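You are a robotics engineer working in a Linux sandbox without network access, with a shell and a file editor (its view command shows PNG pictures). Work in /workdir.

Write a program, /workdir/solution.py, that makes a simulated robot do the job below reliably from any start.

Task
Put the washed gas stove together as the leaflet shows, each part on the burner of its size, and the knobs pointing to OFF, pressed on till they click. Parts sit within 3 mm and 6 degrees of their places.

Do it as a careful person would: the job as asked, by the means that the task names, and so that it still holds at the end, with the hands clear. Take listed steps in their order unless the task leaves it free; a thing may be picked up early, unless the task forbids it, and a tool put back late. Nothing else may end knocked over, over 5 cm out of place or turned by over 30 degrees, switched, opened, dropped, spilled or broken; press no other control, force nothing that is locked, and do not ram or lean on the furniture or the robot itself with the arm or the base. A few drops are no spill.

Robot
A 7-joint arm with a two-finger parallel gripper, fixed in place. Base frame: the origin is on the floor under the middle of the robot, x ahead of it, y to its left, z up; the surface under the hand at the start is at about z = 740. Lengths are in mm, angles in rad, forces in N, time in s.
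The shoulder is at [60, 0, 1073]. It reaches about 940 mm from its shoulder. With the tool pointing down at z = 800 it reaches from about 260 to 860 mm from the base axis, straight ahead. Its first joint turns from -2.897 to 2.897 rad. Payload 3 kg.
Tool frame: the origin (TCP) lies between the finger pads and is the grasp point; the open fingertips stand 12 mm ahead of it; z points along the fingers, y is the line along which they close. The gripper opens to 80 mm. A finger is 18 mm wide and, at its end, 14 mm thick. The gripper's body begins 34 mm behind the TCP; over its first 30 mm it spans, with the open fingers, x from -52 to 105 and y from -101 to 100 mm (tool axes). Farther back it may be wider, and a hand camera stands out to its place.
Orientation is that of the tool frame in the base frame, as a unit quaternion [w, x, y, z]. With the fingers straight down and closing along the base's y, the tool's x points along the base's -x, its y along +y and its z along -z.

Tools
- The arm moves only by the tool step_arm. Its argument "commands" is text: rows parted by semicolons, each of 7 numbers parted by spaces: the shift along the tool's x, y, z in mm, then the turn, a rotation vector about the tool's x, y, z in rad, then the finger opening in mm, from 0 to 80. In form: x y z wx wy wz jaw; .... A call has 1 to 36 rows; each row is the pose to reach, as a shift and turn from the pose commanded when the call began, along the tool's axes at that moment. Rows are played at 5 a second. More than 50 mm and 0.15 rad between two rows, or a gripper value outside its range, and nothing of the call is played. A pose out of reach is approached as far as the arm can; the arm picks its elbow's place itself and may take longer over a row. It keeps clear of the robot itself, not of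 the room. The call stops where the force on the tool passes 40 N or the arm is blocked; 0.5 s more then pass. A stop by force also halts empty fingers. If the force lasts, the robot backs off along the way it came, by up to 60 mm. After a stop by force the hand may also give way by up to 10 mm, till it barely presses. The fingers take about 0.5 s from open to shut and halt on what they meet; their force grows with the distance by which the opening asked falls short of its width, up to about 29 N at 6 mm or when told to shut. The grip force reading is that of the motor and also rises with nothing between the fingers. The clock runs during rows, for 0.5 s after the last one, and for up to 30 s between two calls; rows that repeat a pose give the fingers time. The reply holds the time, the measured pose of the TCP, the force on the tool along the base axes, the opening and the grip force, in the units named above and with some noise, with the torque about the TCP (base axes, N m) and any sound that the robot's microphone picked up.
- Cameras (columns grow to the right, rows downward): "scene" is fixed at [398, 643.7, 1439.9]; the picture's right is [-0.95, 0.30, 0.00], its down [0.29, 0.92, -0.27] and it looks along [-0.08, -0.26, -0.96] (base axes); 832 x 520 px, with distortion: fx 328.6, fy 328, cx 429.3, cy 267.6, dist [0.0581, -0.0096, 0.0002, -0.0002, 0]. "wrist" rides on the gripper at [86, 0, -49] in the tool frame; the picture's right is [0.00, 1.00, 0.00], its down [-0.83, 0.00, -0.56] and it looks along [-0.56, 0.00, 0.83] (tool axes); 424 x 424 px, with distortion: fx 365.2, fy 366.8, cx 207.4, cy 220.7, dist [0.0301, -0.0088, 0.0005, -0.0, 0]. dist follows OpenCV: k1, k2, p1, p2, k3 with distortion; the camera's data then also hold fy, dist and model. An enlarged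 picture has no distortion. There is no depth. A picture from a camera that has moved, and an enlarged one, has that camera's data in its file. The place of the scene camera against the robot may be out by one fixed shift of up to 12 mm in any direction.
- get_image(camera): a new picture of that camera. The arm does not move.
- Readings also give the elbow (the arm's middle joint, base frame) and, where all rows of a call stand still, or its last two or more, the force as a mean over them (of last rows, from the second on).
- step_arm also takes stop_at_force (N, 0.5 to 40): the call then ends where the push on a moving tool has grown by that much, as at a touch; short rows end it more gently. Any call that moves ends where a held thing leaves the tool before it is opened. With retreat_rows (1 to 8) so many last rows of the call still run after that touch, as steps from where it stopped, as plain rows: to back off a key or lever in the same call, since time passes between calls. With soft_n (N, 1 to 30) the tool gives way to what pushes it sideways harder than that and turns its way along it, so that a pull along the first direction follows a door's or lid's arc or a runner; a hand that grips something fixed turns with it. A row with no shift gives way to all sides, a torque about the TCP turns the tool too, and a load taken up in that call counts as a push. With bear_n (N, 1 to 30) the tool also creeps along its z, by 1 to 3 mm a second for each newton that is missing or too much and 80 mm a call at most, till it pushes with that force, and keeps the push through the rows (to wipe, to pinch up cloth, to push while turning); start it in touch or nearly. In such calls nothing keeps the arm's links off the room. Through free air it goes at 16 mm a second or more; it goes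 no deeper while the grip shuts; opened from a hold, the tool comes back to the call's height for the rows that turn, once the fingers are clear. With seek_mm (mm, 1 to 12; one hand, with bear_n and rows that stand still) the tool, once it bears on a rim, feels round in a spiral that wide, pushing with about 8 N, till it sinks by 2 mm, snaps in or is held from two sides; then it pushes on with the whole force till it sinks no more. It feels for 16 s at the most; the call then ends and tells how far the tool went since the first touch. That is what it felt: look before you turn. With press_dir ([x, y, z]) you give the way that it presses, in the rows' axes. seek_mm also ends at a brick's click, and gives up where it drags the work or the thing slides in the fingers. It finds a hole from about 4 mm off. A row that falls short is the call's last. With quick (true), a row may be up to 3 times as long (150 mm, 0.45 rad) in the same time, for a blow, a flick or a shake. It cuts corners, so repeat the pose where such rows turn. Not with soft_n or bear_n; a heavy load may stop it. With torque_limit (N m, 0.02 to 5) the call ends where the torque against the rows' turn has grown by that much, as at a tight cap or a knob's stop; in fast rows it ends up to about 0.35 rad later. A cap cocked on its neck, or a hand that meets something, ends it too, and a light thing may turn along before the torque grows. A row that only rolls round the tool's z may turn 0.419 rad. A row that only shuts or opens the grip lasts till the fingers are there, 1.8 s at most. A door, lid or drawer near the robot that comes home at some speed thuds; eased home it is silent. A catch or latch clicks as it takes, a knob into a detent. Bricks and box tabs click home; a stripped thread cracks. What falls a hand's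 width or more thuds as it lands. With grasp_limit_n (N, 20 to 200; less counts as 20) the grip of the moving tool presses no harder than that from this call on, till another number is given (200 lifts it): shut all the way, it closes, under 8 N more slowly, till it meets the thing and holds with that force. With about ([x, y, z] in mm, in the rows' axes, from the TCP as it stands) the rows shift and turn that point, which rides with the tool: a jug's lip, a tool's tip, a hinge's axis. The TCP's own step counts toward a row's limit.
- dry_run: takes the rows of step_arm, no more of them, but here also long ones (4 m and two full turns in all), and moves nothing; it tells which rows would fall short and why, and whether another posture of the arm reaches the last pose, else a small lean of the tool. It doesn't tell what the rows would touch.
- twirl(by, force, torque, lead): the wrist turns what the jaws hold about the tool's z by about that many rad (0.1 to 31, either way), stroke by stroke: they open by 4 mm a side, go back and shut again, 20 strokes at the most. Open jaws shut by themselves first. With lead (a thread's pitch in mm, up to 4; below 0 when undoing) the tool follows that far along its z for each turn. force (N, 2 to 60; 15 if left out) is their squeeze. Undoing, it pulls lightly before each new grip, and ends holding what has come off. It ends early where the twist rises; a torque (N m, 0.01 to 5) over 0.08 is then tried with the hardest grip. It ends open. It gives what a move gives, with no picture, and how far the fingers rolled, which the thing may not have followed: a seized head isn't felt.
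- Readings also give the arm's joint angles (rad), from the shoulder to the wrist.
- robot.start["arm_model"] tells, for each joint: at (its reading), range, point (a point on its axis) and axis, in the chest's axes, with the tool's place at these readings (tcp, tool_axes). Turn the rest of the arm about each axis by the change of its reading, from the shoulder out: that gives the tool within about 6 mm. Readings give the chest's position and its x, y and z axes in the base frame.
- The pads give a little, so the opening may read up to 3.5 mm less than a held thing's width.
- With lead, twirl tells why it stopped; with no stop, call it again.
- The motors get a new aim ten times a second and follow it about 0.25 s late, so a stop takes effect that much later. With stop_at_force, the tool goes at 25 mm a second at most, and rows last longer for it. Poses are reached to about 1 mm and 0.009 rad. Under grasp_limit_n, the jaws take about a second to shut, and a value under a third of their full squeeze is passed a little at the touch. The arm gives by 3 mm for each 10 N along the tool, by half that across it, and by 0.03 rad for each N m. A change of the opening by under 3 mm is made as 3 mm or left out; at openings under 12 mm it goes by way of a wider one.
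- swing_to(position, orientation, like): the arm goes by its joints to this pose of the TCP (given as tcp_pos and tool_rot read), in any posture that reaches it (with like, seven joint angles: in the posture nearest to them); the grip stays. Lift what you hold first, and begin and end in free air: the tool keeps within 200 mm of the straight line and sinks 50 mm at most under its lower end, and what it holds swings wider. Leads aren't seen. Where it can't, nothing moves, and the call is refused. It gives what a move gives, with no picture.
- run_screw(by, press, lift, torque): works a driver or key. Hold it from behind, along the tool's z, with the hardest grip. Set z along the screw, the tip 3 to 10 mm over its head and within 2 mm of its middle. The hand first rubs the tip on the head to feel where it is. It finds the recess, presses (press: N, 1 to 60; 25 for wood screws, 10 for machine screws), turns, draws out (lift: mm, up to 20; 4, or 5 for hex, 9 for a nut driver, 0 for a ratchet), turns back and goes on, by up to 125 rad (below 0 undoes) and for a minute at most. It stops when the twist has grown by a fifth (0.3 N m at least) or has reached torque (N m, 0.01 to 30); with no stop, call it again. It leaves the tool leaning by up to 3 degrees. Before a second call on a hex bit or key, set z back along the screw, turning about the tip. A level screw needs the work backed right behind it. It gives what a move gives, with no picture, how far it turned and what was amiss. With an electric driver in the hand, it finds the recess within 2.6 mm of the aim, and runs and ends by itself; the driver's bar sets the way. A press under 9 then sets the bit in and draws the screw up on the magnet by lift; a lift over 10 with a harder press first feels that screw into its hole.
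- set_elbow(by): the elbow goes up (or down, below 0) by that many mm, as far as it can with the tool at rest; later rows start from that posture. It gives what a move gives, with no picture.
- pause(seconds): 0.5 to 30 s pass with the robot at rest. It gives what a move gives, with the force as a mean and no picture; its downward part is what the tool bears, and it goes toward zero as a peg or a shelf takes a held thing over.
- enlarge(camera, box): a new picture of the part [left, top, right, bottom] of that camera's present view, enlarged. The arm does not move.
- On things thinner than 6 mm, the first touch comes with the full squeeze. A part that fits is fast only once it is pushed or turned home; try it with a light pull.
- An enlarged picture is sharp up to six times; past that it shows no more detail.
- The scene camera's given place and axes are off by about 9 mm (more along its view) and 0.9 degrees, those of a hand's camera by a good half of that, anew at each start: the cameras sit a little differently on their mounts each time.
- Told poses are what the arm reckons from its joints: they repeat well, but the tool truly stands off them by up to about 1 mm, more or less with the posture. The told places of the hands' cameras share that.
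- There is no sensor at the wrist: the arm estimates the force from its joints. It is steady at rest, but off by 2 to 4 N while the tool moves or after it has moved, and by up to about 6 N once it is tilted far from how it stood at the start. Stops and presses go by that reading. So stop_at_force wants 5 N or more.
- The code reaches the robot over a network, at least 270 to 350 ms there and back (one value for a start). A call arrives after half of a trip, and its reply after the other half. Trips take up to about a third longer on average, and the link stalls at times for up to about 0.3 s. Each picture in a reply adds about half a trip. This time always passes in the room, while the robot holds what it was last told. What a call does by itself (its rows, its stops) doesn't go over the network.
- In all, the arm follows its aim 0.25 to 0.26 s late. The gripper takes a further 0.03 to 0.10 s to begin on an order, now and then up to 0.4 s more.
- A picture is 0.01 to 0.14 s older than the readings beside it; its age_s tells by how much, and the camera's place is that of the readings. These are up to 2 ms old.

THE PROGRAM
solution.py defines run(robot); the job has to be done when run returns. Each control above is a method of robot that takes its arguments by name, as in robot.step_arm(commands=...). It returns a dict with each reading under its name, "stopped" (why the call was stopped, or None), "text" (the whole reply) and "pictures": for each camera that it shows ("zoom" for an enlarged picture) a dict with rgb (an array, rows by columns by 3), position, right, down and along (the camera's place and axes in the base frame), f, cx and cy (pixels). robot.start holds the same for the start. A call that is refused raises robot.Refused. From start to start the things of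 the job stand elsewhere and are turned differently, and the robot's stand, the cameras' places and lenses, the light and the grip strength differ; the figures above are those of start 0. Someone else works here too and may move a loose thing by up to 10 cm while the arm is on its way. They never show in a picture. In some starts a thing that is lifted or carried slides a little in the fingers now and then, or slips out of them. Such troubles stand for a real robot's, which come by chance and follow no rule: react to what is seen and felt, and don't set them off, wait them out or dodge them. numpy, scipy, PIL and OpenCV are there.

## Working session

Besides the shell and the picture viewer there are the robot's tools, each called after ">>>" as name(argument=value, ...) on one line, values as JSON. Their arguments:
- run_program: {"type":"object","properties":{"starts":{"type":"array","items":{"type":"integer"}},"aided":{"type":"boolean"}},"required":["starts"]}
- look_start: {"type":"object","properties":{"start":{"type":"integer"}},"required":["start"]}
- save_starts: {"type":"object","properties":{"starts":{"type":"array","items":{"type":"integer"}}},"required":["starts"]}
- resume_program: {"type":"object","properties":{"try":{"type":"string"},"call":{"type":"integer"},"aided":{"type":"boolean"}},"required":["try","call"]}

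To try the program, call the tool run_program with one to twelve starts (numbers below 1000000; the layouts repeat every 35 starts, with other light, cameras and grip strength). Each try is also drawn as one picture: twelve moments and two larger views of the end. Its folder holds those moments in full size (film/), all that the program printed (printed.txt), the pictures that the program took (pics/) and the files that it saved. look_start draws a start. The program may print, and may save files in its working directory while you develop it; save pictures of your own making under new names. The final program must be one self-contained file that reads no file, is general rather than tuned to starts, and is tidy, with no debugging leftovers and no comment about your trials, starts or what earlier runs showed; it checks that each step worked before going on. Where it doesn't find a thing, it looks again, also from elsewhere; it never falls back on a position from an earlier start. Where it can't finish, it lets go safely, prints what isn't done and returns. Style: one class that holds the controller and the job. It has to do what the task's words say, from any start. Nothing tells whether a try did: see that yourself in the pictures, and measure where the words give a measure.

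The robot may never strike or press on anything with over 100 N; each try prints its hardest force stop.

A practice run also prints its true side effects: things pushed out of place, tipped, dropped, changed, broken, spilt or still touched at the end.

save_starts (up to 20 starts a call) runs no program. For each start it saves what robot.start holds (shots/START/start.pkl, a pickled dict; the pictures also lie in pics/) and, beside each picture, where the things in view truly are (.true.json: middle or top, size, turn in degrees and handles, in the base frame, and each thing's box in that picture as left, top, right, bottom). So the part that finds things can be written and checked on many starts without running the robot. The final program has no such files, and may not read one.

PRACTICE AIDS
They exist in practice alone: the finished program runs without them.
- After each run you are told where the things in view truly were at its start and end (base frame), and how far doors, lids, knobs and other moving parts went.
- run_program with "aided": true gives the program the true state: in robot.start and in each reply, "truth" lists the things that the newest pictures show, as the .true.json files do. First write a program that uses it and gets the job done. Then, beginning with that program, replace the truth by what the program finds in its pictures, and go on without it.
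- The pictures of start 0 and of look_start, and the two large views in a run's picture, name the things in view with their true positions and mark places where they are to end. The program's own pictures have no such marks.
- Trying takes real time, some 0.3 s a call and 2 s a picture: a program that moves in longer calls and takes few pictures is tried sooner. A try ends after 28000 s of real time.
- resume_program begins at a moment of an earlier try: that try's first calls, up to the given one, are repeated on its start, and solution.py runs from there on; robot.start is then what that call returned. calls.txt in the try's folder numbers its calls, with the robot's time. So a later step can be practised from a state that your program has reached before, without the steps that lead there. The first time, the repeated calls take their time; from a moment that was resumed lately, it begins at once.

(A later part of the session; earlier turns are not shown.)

```bash
cd /workdir && ls && wc -l src/*.py && cat build.sh && cat src/head.py src/c_motion.py
```

```text
build.sh
pics
runs
shots
solution.py
src
start0
tmp
  188 src/c_find.py
  352 src/c_job.py
  224 src/c_motion.py
  176 src/c_shapes.py
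  174 src/c_stove.py
   14 src/c_tmp.py
  105 src/debug.py
   89 src/head.py
 1322 total
#!/bin/bash
# build.sh [debug|final] [out]
cd /workdir; out=${2:-solution.py}
files="src/head.py src/c_motion.py src/c_stove.py src/c_shapes.py"
[ -f src/c_find.py ] && files="$files src/c_find.py"
if [ -f src/c_job.py ]; then files="$files src/c_job.py"; else files="$files src/c_tmp.py"; fi
[ "$1" = final ] || files="$files src/debug.py"
cat $files > $out
"""Puts the washed gas stove together: dishes, crowns, caps, pan supports, then the knobs.

Everything is found with the wrist camera, which is first calibrated on the red flame marks of
the stove. Parts are located by fitting their shapes to the edges in the pictures: where they
lie, in the fingers, and once more on their seats. Grips and paths are checked against a height
map of the surroundings and against the reach of the arm.

Poses are 4 x 4 matrices in the base frame, lengths in mm. The stove's frame has its origin on
the top plate under the middle burner, x to the right and y to the back. A part's frame has its
origin under the middle of the part and z up; a knob points along its y.
"""
from itertools import cycle, product
from types import SimpleNamespace

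import cv2
import numpy as np
from scipy.ndimage import maximum_filter
from scipy.optimize import least_squares
from scipy.spatial.transform import Rotation

COUNTER_Z = 740.0
STOVE_HEIGHT = 66.0
BOARD_HEIGHT = 8.0
BURNERS = {"large": -170.0, "small": 0.0, "medium": 170.0}
SOCKET_RADIUS = {"large": 28.0, "small": 18.0, "medium": 23.0}
STEM_Y = -130.0
FLAME_MARKS = np.array([[x + dx, y, 0.5] for x in BURNERS.values()
                        for dx, y in ((-29.5, -131.0), (-21.0, -155.8))])
SHOULDER = np.array([60.0, 0.0, 1073.0])
DOWN = np.diag([-1.0, 1.0, -1.0, 1.0])
MAP_CORNER, MAP_CELL, MAP_SIZE = np.array([-500.0, -1100.0]), 2.0, (1150, 900)
MARGINS = ((15, 0.0), (10, 0.6), (6, 2.0), (4, 5.0), (2, 12.0))
OUTLINE, CREASE, GROOVE, PAINT = 1, 2, 3, 4
KINDS = ("drip dish", "burner crown", "burner cap", "pan support", "knob")
SIZED = KINDS[:3]
MIDDLE = dict(zip(KINDS, (6.0, 13.0, 9.0, 10.0, 13.0)))
SEAT_LEVEL = dict(zip(KINDS, (0.0, 10.0, 24.0, 0.0, 3.0)))
ENGAGEMENT = dict(zip(KINDS, (18.0, 8.0, 6.0, 12.0, 12.0)))
GOOD_FIT = 0.6
STAND_OFF = 70.0
DEG = np.pi / 180


def shift(x=0.0, y=0.0, z=0.0):
    pose = np.eye(4)
    pose[:3, 3] = x, y, z
    return pose


def turn(x=0.0, y=0.0, z=0.0):
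    pose = np.eye(4)
    pose[:3, :3] = cv2.Rodrigues(np.array([x, y, z], float))[0]
    return pose


def nudge(change):
    return shift(*change[:3]) @ turn(*change[3:6])


def difference(start, end):
    """The shift and rotation vector that lead from one pose to the other, in the first's axes."""
    step = np.linalg.inv(start) @ end
    return np.r_[step[:3, 3], Rotation.from_matrix(step[:3, :3]).as_rotvec()]


def apply(pose, points):
    return np.asarray(points, float) @ pose[:3, :3].T + pose[:3, 3]


def unit(vectors):
    return vectors / (np.linalg.norm(vectors, axis=-1, keepdims=True) + 1e-12)


def wrap(angle):
    return (angle + np.pi) % (2 * np.pi) - np.pi


def block(xs, ys, zs):
    return np.array(list(product(xs, ys, zs)), float)


def circle(radius, z, angles):
    return np.c_[radius * np.cos(angles), radius * np.sin(angles), np.full(len(angles), z)]


class Unfinished(Exception):
    """A step of the job could not be done."""


class StoveAssembler:
    """Holds the controller and the job."""

    def __init__(self, robot):
        self.robot = robot
        self.note(robot.start)
        self.aim = self.tool.copy()
        self.jaw = float(np.clip(self.width, 0, 80))
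        self.mount = np.linalg.inv(self.tool) @ self.told_camera(robot.start["pictures"]["wrist"])
        self.camera_error = np.zeros(6)
        self.stove = None
        self.leaflet = None
        self.leaflet_half_width = 270
        self.parts = [SimpleNamespace(kind=kind, size=size if kind in SIZED else None, pose=None, burner=None,
                                      in_hand=None, failures=0) for kind in KINDS for size in BURNERS]
        self.held = None
        self.hold = None
        self.vacated = []
        self.shapes = {}
        self.hand_clouds = {}

    # ------------------------------------------------------------------ moving

    def note(self, reply):
        w, x, y, z = reply["tool_rot"]
        self.tool = shift(*reply["tcp_pos"])
        self.tool[:3, :3] = Rotation.from_quat([x, y, z, w]).as_matrix()
        self.width = reply["width"]
        self.force = np.array(reply["ft_force"])
        self.reply = reply

    def play(self, poses, pressing=False, **options):
        """Moves through the poses, one to a row; tells whether the last one was reached."""
        for first in range(0, len(poses), 36):
            rows = poses[first:first + 36]
            commands = "; ".join(" ".join(f"{v:.4f}" for v in (*difference(self.aim, pose), self.jaw))
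                                 for pose in rows)
            self.note(self.robot.step_arm(commands=commands, **options))
            if self.reply["stopped"] or "out of reach" in self.reply["text"]:
                self.aim = self.tool.copy()
                return False
            # The robot keeps its own commanded pose; this copy is drawn gently to the readings.
            far = np.linalg.norm(rows[-1][:3, 3] - self.aim[:3, 3]) > 100
            gain = 0.0 if pressing else 0.6 if far else 0.2
            self.aim = rows[-1] @ nudge(gain * difference(rows[-1], self.tool))
        return True

    @staticmethod
    def heading(pose):
        """Splits a tool pose into the yaw that the last joint can take and the remaining lean."""
        azimuth = np.arctan2(pose[1, 3], pose[0, 3] - SHOULDER[0])
        yaw = np.arctan2(-pose[1, 0] - pose[0, 1], pose[1, 1] - pose[0, 0])
        yaw = azimuth + 0.78 + wrap(yaw - azimuth - 0.78)
        return yaw, difference(turn(z=yaw) @ DOWN, pose)[3:]

    def line(self, start, end, step=30.0, eased=True, swing=0.11):
        """Poses along a straight line, at most a step apart, that keeps away from the shoulder."""
        (yaw0, lean0), (yaw1, lean1) = self.heading(start), self.heading(end)
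        track = np.linspace(start[:3, 3], end[:3, 3], 41)
        away = track[:, :2] - SHOULDER[:2]
        radii = np.linalg.norm(away, axis=1, keepdims=True)
        track[:, :2] += unit(away) * np.maximum(0.0, min(380.0, *radii[[0, -1], 0]) - radii)
        lengths = np.r_[0, np.cumsum(np.linalg.norm(np.diff(track, axis=0), axis=1) + 1e-9)]
        span = max(lengths[-1] / step, (abs(yaw1 - yaw0) + np.linalg.norm(lean1 - lean0)) / swing)
        speeds = np.ones(int(span) + (3 if eased else 1))
        if eased:
            speeds[[0, 1, -2, -1]] = 0.3, 0.7, 0.7, 0.3
        return [shift(*(np.interp(s * lengths[-1], lengths, axis) for axis in track.T))
                @ turn(z=(1 - s) * yaw0 + s * yaw1) @ DOWN @ turn(*((1 - s) * lean0 + s * lean1))
                for s in np.cumsum(speeds) / speeds.sum()]

    def glide(self, goal, step=30.0, **options):
        return self.play(self.line(self.aim, goal, step, step > 5) + [goal], **options)

    def route(self, start, goal, cloud, ground):
        """Up, across and down, no higher than the hand and its load need to clear everything.
        Where the direct way strains the arm, the hand stands upright on the way."""
        middle = self.line(start, goal, np.inf, swing=np.inf)[1]
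        upright = shift(*middle[:3, 3]) @ turn(z=self.heading(middle)[0]) @ DOWN
        routes = []
        for stops in ([start, goal], [start, upright, goal]):
            level = -np.inf
            for pose in [start] + [p for a, b in zip(stops, stops[1:]) for p in self.line(a, b, 15.0)]:
                points = apply(pose, cloud)
                level = max(level, pose[2, 3] + np.max(self.height_at(ground, points) - points[:, 2]) + 14)
            corners = [start, *(shift(z=max(0.0, level - pose[2, 3])) @ pose for pose in stops), goal]
            poses = [pose for a, b in zip(corners, corners[1:]) if np.abs(a - b).max() > 1e-3
                     for pose in self.line(a, b, 28.0 if self.held else 42.0)] + [goal]
            routes.append((np.isinf(self.strain(np.array(poses))).sum(), poses))
            if not routes[-1][0]:
                break
        return min(routes, key=lambda route: route[0])

    def travel(self, goal):
        """Goes to a pose over everything in the way; tells whether it got there with its load."""
        cloud = np.vstack(self.hand_cloud(max(self.width, self.jaw)))
        if self.held:
            cloud = np.vstack([cloud, apply(self.held.in_hand, self.shape(self.held).corners)])
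        ground = self.height_maps(self.held)[0]
        for _ in range(3):
            self.play(self.route(self.aim, goal, cloud, ground)[1])
            if self.reply["elbow"][2] < SHOULDER[2] + 20:
                self.note(self.robot.set_elbow(by=150))
            if self.reply["stopped"]:
                return False
            if np.all(np.abs(difference(self.tool, goal)) < np.repeat([3, 0.04], 3)):
                return True
        return False

    def grip(self, opening, rows):
        self.jaw = float(opening)
        self.play([self.aim] * rows, pressing=True)

    # ------------------------------------------------------------------ reach and clearance

    @staticmethod
    def strain(poses):
        """How near each tool pose takes the arm to its limits; infinite beyond them."""
        along, facing = poses[:, :3, 2], -poses[:, :3, 0]
        flange = poses[:, :3, 3] - 207 * along - SHOULDER
        forearm = unit(flange * [1, 1, 0]) - [0, 0, 0.5]
        for _ in range(4):
            offset = unit(forearm - along * np.sum(forearm * along, 1, keepdims=True))
            wrist = flange - 88 * offset
            span = np.linalg.norm(wrist, axis=1)
            slope = (np.arcsin(wrist[:, 2] / span) - 0.2116
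                     - np.arccos(np.clip((span ** 2 + 47624) / (785.6 * span), -1, 1)))[:, None]
            outward = unit(wrist * [1, 1, 0])
            forearm = outward * np.cos(slope) + [0, 0, 1] * np.sin(slope)
        under = outward * np.sin(slope) - [0, 0, 1] * np.cos(slope)
        twist = np.arctan2(np.abs(np.sum(np.cross(forearm, under) * along, 1)), np.sum(under * along, 1))
        bend = np.arccos(np.clip(np.sum(forearm * along, 1), -1, 1))
        roll = np.arctan2(np.sum(np.cross(offset, facing) * along, 1), np.sum(offset * facing, 1))
        slack = np.array([(709 - span) / 25, (span - 213) / 30, (bend - 0.22) / 0.3, (2.7 - bend) / 0.4,
                          (1.3 - twist) / 0.6, (2.72 - np.abs(wrap(roll + 0.785))) / 0.4,
                          (1085 - poses[:, 2, 3]) / 5])
        return np.where(slack.min(0) < 0, np.inf, 3 * np.sum(np.clip(1 - slack, 0, 1) ** 2, 0))

    @staticmethod
    def finger_blocks(opening):
        half = opening / 2
        return [np.vstack([block((-10, 10), (side * half, side * (half + thick)), [z])
                           for z, thick in ((12, 14), (-34, 26))]) for side in (-1, 1)]

    def hand_cloud(self, opening):
        """Points on the fingers, and on the rest of the hand, in the tool's frame."""
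        def skin(corners, spacing):
            edges = corners[[1, 2, 4]] - corners[0]
            counts = np.ceil(np.linalg.norm(edges, axis=1) / spacing).astype(int) + 1
            grid = block(*(np.linspace(0, 1, n) for n in counts[::-1]))
            grid = grid[((grid == 0) | (grid == 1)).any(1)]
            weights = np.prod(np.where(block(*[(0, 1)] * 3)[None], grid[:, None], 1 - grid[:, None]), 2)
            return weights @ corners

        opening = round(opening)
        if opening not in self.hand_clouds:
            body = [skin(block(*box), spacing) for *box, spacing in (
                ((-20, 20), (-102, 102), (-34, -55), 7), ((-28, 28), (-102, 102), (-55, -105), 12),
                ((-53, -20), (-18, 18), (-48, -88), 8), ((74, 106), (-18, 18), (-43, -85), 8),
                ((20, 76), (-16, 16), (-62, -100), 10))]
            body += [circle(radius, z, np.arange(0, 360, 15) * DEG)
                     for radius, z in ((50, -110), (60, -140), (65, -180), (80, -220), (90, -270))]
            self.hand_clouds[opening] = (np.vstack([skin(c, 5) for c in self.finger_blocks(opening)]),
                                         np.vstack(body))
        return self.hand_clouds[opening]

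    def fixtures(self):
        """Convex blocks for the stove, the leaflet and the fitted back of the counter."""
        if self.stove is None:
            return [block((-500, 1300), (-1100, 1200), [COUNTER_Z + 160])]
        blocks = [block((-262, 262), (-172, 102), [0]), block((195, 215), (100, 122), [-25]),
                  block((-900, 900), (480, 900), [500]), block((470, 900), (275, 480), [220])]
        for size, x in BURNERS.items():
            blocks += [circle(radius, z, np.arange(0, 360, 20) * DEG) + [x, y, 0]
                       for radius, y, z in ((SOCKET_RADIUS[size], 0, 18), (3, STEM_Y, 15))]
        sides = -self.leaflet_half_width, self.leaflet_half_width
        return ([apply(self.stove, corners) for corners in blocks]
                + [apply(self.leaflet, block(sides, (y, 240), [min(2.1 * (y + 6), 280)])) for y in range(0, 138, 6)])

    def height_maps(self, without=None):
        """The top of everything but one part, widened by each of the margins."""
        blocks = self.fixtures() + [apply(part.pose, piece) for part in self.parts
                                    if part is not without and part.pose is not None
                                    for piece in self.shape(part).pieces]
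        heights = np.full(MAP_SIZE, self.board_level(), np.float32)
        for corners in sorted(blocks, key=lambda corners: corners[:, 2].max()):
            self.fill(heights, (corners[:, :2] - MAP_CORNER) / MAP_CELL, corners[:, 2].max())
        sizes = (2 * int(margin / MAP_CELL) + 1 for margin, _ in MARGINS)
        return [cv2.dilate(heights, cv2.getStructuringElement(cv2.MORPH_ELLIPSE, (n, n))) for n in sizes]

    def board_level(self):
        return BOARD_HEIGHT + (COUNTER_Z if self.stove is None else self.stove[2, 3] - STOVE_HEIGHT)

    @staticmethod
    def fill(canvas, corners, value):
        hull = cv2.convexHull(np.rint(np.clip(corners, -4000, 4000) * 16).astype(np.int32))
        cv2.fillConvexPoly(canvas, hull, float(value), shift=4)

    @staticmethod
    def height_at(heights, points):
        cell = np.rint((points[..., :2] - MAP_CORNER) / MAP_CELL).astype(int)
        return heights[cell[..., 1].clip(0, MAP_SIZE[0] - 1), cell[..., 0].clip(0, MAP_SIZE[1] - 1)]

    def crowding(self, pose, opening, maps):
        """How near the hand comes to other things on its way down to a pose."""
        fingers, body = (apply(pose, points) for points in self.hand_cloud(opening))
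        for heights, (margin, cost) in zip(maps, MARGINS):
            if (np.all(fingers[:, 2] > self.height_at(heights, fingers) - 0.3)
                    and np.all(body[:, 2] > self.height_at(heights, body) + 1.5 + 0.6 * margin)):
                return cost
        return np.inf

    def cheapest(self, poses, costs, opening, maps):
        """Of tool poses with their own costs, the best one that is in reach and clear of things."""
        costs = np.asarray(costs) + self.strain(np.array(poses))
        best, lowest = None, np.inf
        for i in np.argsort(costs):
            if costs[i] >= lowest:
                break
            cost = costs[i] + self.crowding(poses[i], opening, maps)
            if cost < lowest:
                best, lowest = i, cost
        return best, lowest
```

```bash
cd /workdir && cat src/c_job.py
```

```text
    # ------------------------------------------------------------------ choosing grips

    def grips(self, part, for_pressing):
        """Ways to hold a part: the tool's pose in the part's frame, the opening, the width that
        the fingers should then read, and a cost."""
        across, around = 2 * self.radius(part), range(0, 360, 15)
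        pitches = (0, -10, 10, -20, 20, -28, 28, -36, 36, -44, 44)
        # Each hold: yaws, the pinched point, the roll, the level of the fingertips, the width, a cost.
        if part.kind == "drip dish":
            holds = [(around, (0, -61 * side, 8.5), -9 * side, 4.6, 0, 0) for side in (-1, 1)]
        elif part.kind == "burner crown":
            holds = [(around, (0, 0, 14), 0, 4, across, 0), (around, (0, 0, 14), 0, 10, across, 2)]
        elif part.kind == "burner cap":
            holds = [(around, (0, 0, 9), 0, 4, across, 0), (around, (0, 0, 9), 0, 7, across, 3)]
        elif part.kind == "pan support":
            holds = [(range(45, 360, 90), (43 * side, 0, 49), 0, 40, 6, 0.3 * (side > 0)) for side in (-1, 1)]
        else:
            holds = [((90, 270), (0, 0, 21), 0, 15.6, 11, 0)]
            if for_pressing:
                pitches = 0, -6, 6
            else:
                holds += [(around, (0, 0, 9), 0, 3, across, 1), (around, (0, 0, 12), 0, 9.5, across, 3)]
        grips = []
        for (yaws, pinch, roll, tips, width, cost), pitch in product(holds, pitches):
            sin, cos = np.sin(pitch * DEG), np.cos(pitch * DEG)
            x = 10 * np.clip(sin, -0.5, 0.5)
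            z = 12 - (pinch[2] - tips - abs(10 - abs(x)) * abs(sin)) / cos
            hold = shift(*pinch) @ DOWN @ turn(x=roll * DEG) @ turn(y=-pitch * DEG) @ shift(-x, 0, -z)
            grips += [SimpleNamespace(pose=turn(z=yaw * DEG) @ hold, opening=min(width + 14, 80), width=width,
                                      cost=cost + (pitch / 20) ** 2) for yaw in yaws]
        return grips

    def plan(self, part, goals, for_pressing=False):
        """The best grip with which the part can be taken and also be put at one of the goals."""
        if not goals:
            return None
        maps, grips = self.height_maps(part), self.grips(part, for_pressing)
        picks = np.array([part.pose @ grip.pose for grip in grips])
        costs = (np.array([grip.cost for grip in grips]) + self.strain(picks)
                 + 0.5 * self.strain(picks @ shift(z=-STAND_OFF))
                 + (picks[:, 2, 1] / 0.25) ** 2 + (1 - picks[:, 2, 2] ** 2) * 3)
        best = SimpleNamespace(cost=np.inf)
        for i in np.argsort(costs):
            if costs[i] >= best.cost - 0.5:
                break
            cost = costs[i] + max(self.crowding(pose, grips[i].opening, maps)
                                  for pose in (picks[i], picks[i] @ shift(z=-STAND_OFF)))
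            if cost < best.cost:
                goal, further = self.choose_goal(picks[i], grips[i].pose, grips[i].opening, goals, maps)
                if cost + further < best.cost:
                    best = SimpleNamespace(grip=grips[i], goal=goal, cost=cost + further)
        return best if np.isfinite(best.cost) else None

    def choose_goal(self, start, grip, opening, goals, maps):
        """Of the poses at which a part may end, the one best reached from a tool pose."""
        def raised(pose):
            return shift(z=max(0.0, self.stove[2, 3] + 70 - pose[2, 3])) @ pose

        tools = np.array(goals) @ grip
        costs = 0.5 * self.strain(tools @ shift(z=-STAND_OFF))
        for i in np.flatnonzero(np.isfinite(costs)):
            way = np.array(self.line(raised(start), raised(tools[i]), 120.0, eased=False, swing=0.4))
            costs[i] += 6 * np.isinf(self.strain(way)).mean() + 0.06 * len(way)
        best, cost = self.cheapest(tools, costs, opening, maps)
        return None if best is None else goals[best], cost

    def seat(self, part, burner):
        return self.stove @ shift(BURNERS[burner], STEM_Y * (part.kind == "knob"), SEAT_LEVEL[part.kind])

    def seats(self, part, burner):
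        step = {"pan support": 90, "knob": 360}.get(part.kind, 15)
        return [self.seat(part, burner) @ turn(z=yaw * DEG) for yaw in range(0, 360, step)]

    @staticmethod
    def misplacement(part, pose, goal):
        """How far a pose is from a goal: aside and above in mm, tipped and turned in degrees."""
        local = np.linalg.inv(goal) @ pose
        yaw = np.arctan2(local[1, 0] - local[0, 1], local[0, 0] + local[1, 1])
        turned = {"pan support": wrap(4 * yaw) / 4, "knob": yaw}.get(part.kind, 0.0)
        return np.hypot(*local[:2, 3]), local[2, 3], np.arccos(min(local[2, 2], 1)) / DEG, abs(turned) / DEG

    # ------------------------------------------------------------------ taking and putting

    def approach(self, part, goals, for_pressing):
        """Brings the open hand before a part, till a close look confirms the planned grip."""
        for _ in range(6):
            plan = self.plan(part, goals, for_pressing)
            if plan is None:
                break
            self.jaw = plan.grip.opening
            self.travel(part.pose @ plan.grip.pose @ shift(z=-STAND_OFF))
            view = self.look()
            pose, quality = self.locate(part, part.pose, [view])
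            if quality < GOOD_FIT or not self.looks_right(part, pose, [view]):
                self.look_for(part, part.pose[:3, 3])
                continue
            part.pose = pose
            target = pose @ plan.grip.pose
            if (np.all(np.abs(difference(self.tool @ shift(z=STAND_OFF), target)) < np.repeat([8, 0.12], 3))
                    and np.isfinite(self.crowding(target, self.jaw, self.height_maps(part)))):
                return plan
        return None

    def take(self, part, goals, for_pressing=False):
        """Grips a part and lifts it. If it is held, returns the goal that suits the grip."""
        plan = self.approach(part, goals, for_pressing)
        if plan is None:
            return None
        target = part.pose @ plan.grip.pose
        if not (self.glide(target @ shift(z=-26), 12) and self.still_there(part) and self.creep(target)):
            self.glide(self.aim @ shift(z=-STAND_OFF), 12)
            return None
        self.grip(0, 5)
        self.hold = SimpleNamespace(grip=plan.grip, origin=part.pose)
        if not self.fingers_full():
            self.let_go()
            return None
        self.held, part.in_hand, part.burner = part, np.linalg.inv(self.tool) @ part.pose, None
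        if abs(part.pose[2, 3] - self.board_level()) < 2.5 and part.pose[2, 2] > np.cos(3 * DEG):
            self.vacated.append(shift(*part.pose[:2, 3], self.board_level()))
        start = self.aim
        self.play(self.line(start, shift(z=12) @ start, 3) + self.line(shift(z=12) @ start, shift(z=37) @ start, 8))
        return plan.goal if self.check_load() else None

    def still_there(self, part):
        """A last look before the fingers go round a part."""
        view = self.look()
        free = self.clear_of_others(view, part, part.pose)
        pose, quality = self.fit(part, part.pose, [view], [free], (4, 4, 3, 0.06, 0.06, 0.05), True)
        return quality > 0.52 and np.linalg.norm((pose - part.pose)[:3, 3]) < 4

    def creep(self, goal):
        """A slow move that gives up only at a touch that is felt again and again."""
        return any(self.glide(goal, 1.0, stop_at_force=force) for force in (8, 9))

    def fingers_full(self):
        return abs(self.width - self.hold.grip.width) < 4.5

    def let_go(self):
        self.held = None
        self.grip(self.hold.grip.opening, 3)
        start = self.aim
        self.play(self.line(start, start @ shift(z=-20), 4)
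                  + self.line(start @ shift(z=-20), start @ shift(z=-STAND_OFF), 20))

    def fit_in_hand(self, part, view):
        """The held part's pose and how well it fits; it may have slid or turned in the fingers."""
        spread = (3, 3, 3, 0.02, 0.02, 0.02) if part.kind == "knob" else (4, 4, 3, 0.06, 0.06, 0.05)
        stages = ([np.eye(4)], [shift(x) for x in (-12, -8, -4, 4, 8, 12)],
                  [shift(x, 0, z) @ turn(*axis) for x, z in product((-6, 0, 6), (0, 4))
                   for axis in ((0, 0), (0, -0.15), (0, 0.15), (-0.1, 0), (0.1, 0))])
        pose, quality = self.tool @ part.in_hand, -1.0
        for slides in stages:
            other = max((self.fit(part, self.tool @ slide @ part.in_hand, [view], [view.free], spread, True)
                         for slide in slides), key=lambda fit: fit[1])
            if other[1] > quality + 0.05:
                pose, quality = other
            if quality > 0.82:
                break
        return pose, quality

    def check_load(self):
        """Measures how the part sits in the fingers. If it is gone, it is searched for."""
        part = self.held
        if self.fingers_full():
            pose, quality = self.fit_in_hand(part, self.look())
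            if quality > GOOD_FIT:
                part.in_hand = np.linalg.inv(self.tool) @ pose
            if quality > GOOD_FIT or self.hold.grip.width > 0:
                return True
        self.let_go()
        self.look_for(part, (self.tool @ shift(z=STAND_OFF) @ part.in_hand)[:3, 3])
        return False

    def put(self, goal, engagement):
        """Carries the held part to a goal and lowers it there till it is borne, trying a little to
        each side if it catches on the way in. Tells whether it rests there, still in the fingers."""
        part, rests = self.held, False
        for offset in (np.zeros(3), *circle(1.6, 0, np.arange(0, 360, 90) * DEG),
                       *circle(3.0, 0, np.arange(30, 360, 60) * DEG)):
            hover = shift(z=engagement + 16) @ goal @ np.linalg.inv(part.in_hand)
            rests = self.glide(hover, 6) if rests else self.travel(hover)
            if not self.check_load():
                return False
            if rests:
                target = shift(*offset) @ goal @ np.linalg.inv(part.in_hand)
                above, entry = shift(z=engagement + 5) @ target, shift(z=engagement + 3) @ target
                if self.play(self.line(self.aim, above, 4, False) + self.line(above, entry, 1.5, False) + [entry]):
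                    self.glide(shift(z=-3) @ target, 0.8, stop_at_force=6)
                if self.tool[2, 3] - target[2, 3] < 0.5 * max(engagement, 8):
                    break
        part.pose = self.tool @ part.in_hand
        return rests

    def put_back(self):
        """Returns a part that is still held to where it was taken, or else sets it straight down."""
        if self.held and not self.put(self.hold.origin, 0) and self.held:
            self.glide(shift(z=self.board_level() - self.held.pose[2, 3]) @ self.aim, 1.5, stop_at_force=6)
        if self.held:
            self.let_go()

    def press(self):
        """Pushes the held knob down its stem, a little at a time, till it clicks."""
        start = self.aim
        for _ in range(12):
            if self.heard_click() or not self.glide(shift(z=-1.5) @ self.aim, 0.55, pressing=True):
                break
        clicked = self.heard_click()
        self.glide(shift(z=self.tool[2, 3] - start[2, 3] + 0.5) @ start, 2, pressing=True)
        return clicked

    def heard_click(self):
        return any(sound in line for line in self.reply["text"].splitlines() if "heard" in line
                   for sound in ("snap", "click"))

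    def is_seated(self, part, burner, view):
        """Measures a part on its seat, if need be from a second side. One that is not in place
        counts as loose again."""
        seat = min(self.seats(part, burner), key=lambda seat: np.abs(seat - part.pose).max())
        views = [view]
        for again in (False, True):
            if again:
                views.append(self.look_at(seat[:3, 3], 110 + 1.5 * self.radius(part), 34, 75))
            pose, quality = self.locate(part, seat, views)
            aside, above, tipped, turned = self.misplacement(part, pose, seat)
            if quality > 0.55 and aside < 2.6 and abs(above) < 2.6 and tipped < 4.5 and turned < 4.5:
                part.pose, part.burner = seat, burner
                return True
        part.pose, part.burner = pose, None
        return False

    def free_spots(self, part):
        """Poses at which a part can wait for its turn: for a knob on the front of the top plate,
        for the others where a part lay before."""
        heights = self.height_maps(part)[0]
        spots = [self.stove @ shift(x, -120) for x in (-85, 85, 228)] if part.kind == "knob" else self.vacated
        footprint = np.vstack([circle(share * self.radius(part), 0, np.arange(25)) for share in (0.3, 0.7, 1.0)])
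        return [spot @ turn(z=yaw * DEG) for spot in spots
                if self.height_at(heights, apply(spot, footprint)).max() < spot[2, 3] + 1
                for yaw in (range(-75, 136, 15) if part.kind == "knob" else range(0, 360, 30))]

    def set_aside(self, part):
        goal = self.take(part, self.free_spots(part))
        if goal is not None and self.put(goal, 0):
            self.let_go()
            return True
        self.put_back()
        return False

    def effort(self, part, goals, for_pressing=False):
        plan = self.plan(part, goals, for_pressing)
        return np.inf if plan is None else plan.cost

    def make_room(self, part, goals):
        """Sets aside a loose neighbour that leaves the hand no room at a part or at its goals."""
        others = [other for other in self.parts if other is not part and other.pose is not None and not other.burner]
        for other in sorted(others, key=lambda other: min(np.linalg.norm((other.pose - pose)[:3, 3])
                                                          for pose in (part.pose, *goals[:1])))[:4]:
            lying, other.pose = other.pose, None
            in_the_way = self.plan(part, goals) is not None
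            other.pose = lying
            if in_the_way and self.set_aside(other):
                return

    def rescue_knobs(self):
        """Sets aside at once any knob that the assembled burners would put out of reach."""
        others, knobs = self.parts[:-3], self.parts[-3:]
        for knob in knobs:
            if knob.pose is None:
                continue
            lying = [part.pose for part in others]
            for part, burner in zip(others, cycle(BURNERS)):
                part.pose = self.seat(part, burner)
            later = min(self.effort(knob, self.seats(knob, "small"), True), self.effort(knob, self.free_spots(knob)))
            for part, pose in zip(others, lying):
                part.pose = pose
            if later > 6 and self.effort(knob, self.free_spots(knob)) < later - 2:
                self.set_aside(knob)

    def install(self, part, burner):
        """One try at taking a part and seating it; tells whether it worked."""
        knob, seats = part.kind == "knob", self.seats(part, burner)
        if part.pose is None:
            self.look_for(part, self.stove[:3, 3])
        relayed = knob and self.effort(part, seats, True) > 7
        goals = self.free_spots(part) if relayed else seats
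        if self.plan(part, goals) is None:
            self.make_room(part, goals)
        if relayed and not self.set_aside(part) and self.plan(part, seats, True) is None:
            return False
        goal = self.take(part, seats, knob)
        if goal is None or not self.put(goal, ENGAGEMENT[part.kind]):
            self.put_back()
            return False
        clicked = not knob or self.press()
        self.let_go()
        if self.is_seated(part, burner, self.look()) and not clicked:
            part.burner = None
        return part.burner is not None

    # ------------------------------------------------------------------ the job

    @staticmethod
    def name(part):
        return f"{part.size} {part.kind}" if part.size else part.kind

    def install_all(self, kind):
        """Seats the parts of one kind; one that gives trouble waits behind the others."""
        while loose := [part for part in self.parts if part.kind == kind and not part.burner]:
            part = min(loose, key=lambda part: (part.failures, part.pose is None))
            if part.failures >= 7:
                raise Unfinished(f"the {self.name(part)} could not be seated")
            taken = [other.burner for other in self.parts if other.kind == kind]
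            free = [burner for burner in BURNERS if burner not in taken]
            if not self.install(part, part.size or free[0]):
                part.failures += 1
                self.identify([self.look_at(part.pose[:3, 3], 330, 22, 70 * (part.failures % 3) - 50)])

    def inspect(self):
        """Looks at the supports and knobs once more; tells whether all are still in place."""
        for burner, x in BURNERS.items():
            view = self.look_at(apply(self.stove, [x, -50, 20]), 290, 20, 0)
            for part in self.parts[-6:]:
                if part.burner == burner:
                    self.is_seated(part, burner, view)
        return all(part.burner for part in self.parts)

    def assemble(self):
        self.find_stove()
        self.calibrate()
        self.survey()
        self.rescue_knobs()
        for _ in range(3):
            for kind in KINDS:
                self.install_all(kind)
            if self.inspect():
                return

    def run(self):
        """Does the job, ends with the hand empty and clear, and prints what is left undone."""
        for step in (self.assemble, self.put_back):
            try:
                step()
            except (Unfinished, self.robot.Refused) as reason:
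                print(f"Stopped: {reason}")
        self.glide(shift(z=max(0.0, COUNTER_Z + 240 - self.aim[2, 3])) @ self.aim)
        undone = [self.name(part) for part in self.parts if not part.burner]
        print(f"Not done: {', '.join(undone)}" if undone else "The stove is put together.")


def run(robot):
    StoveAssembler(robot).run()
```

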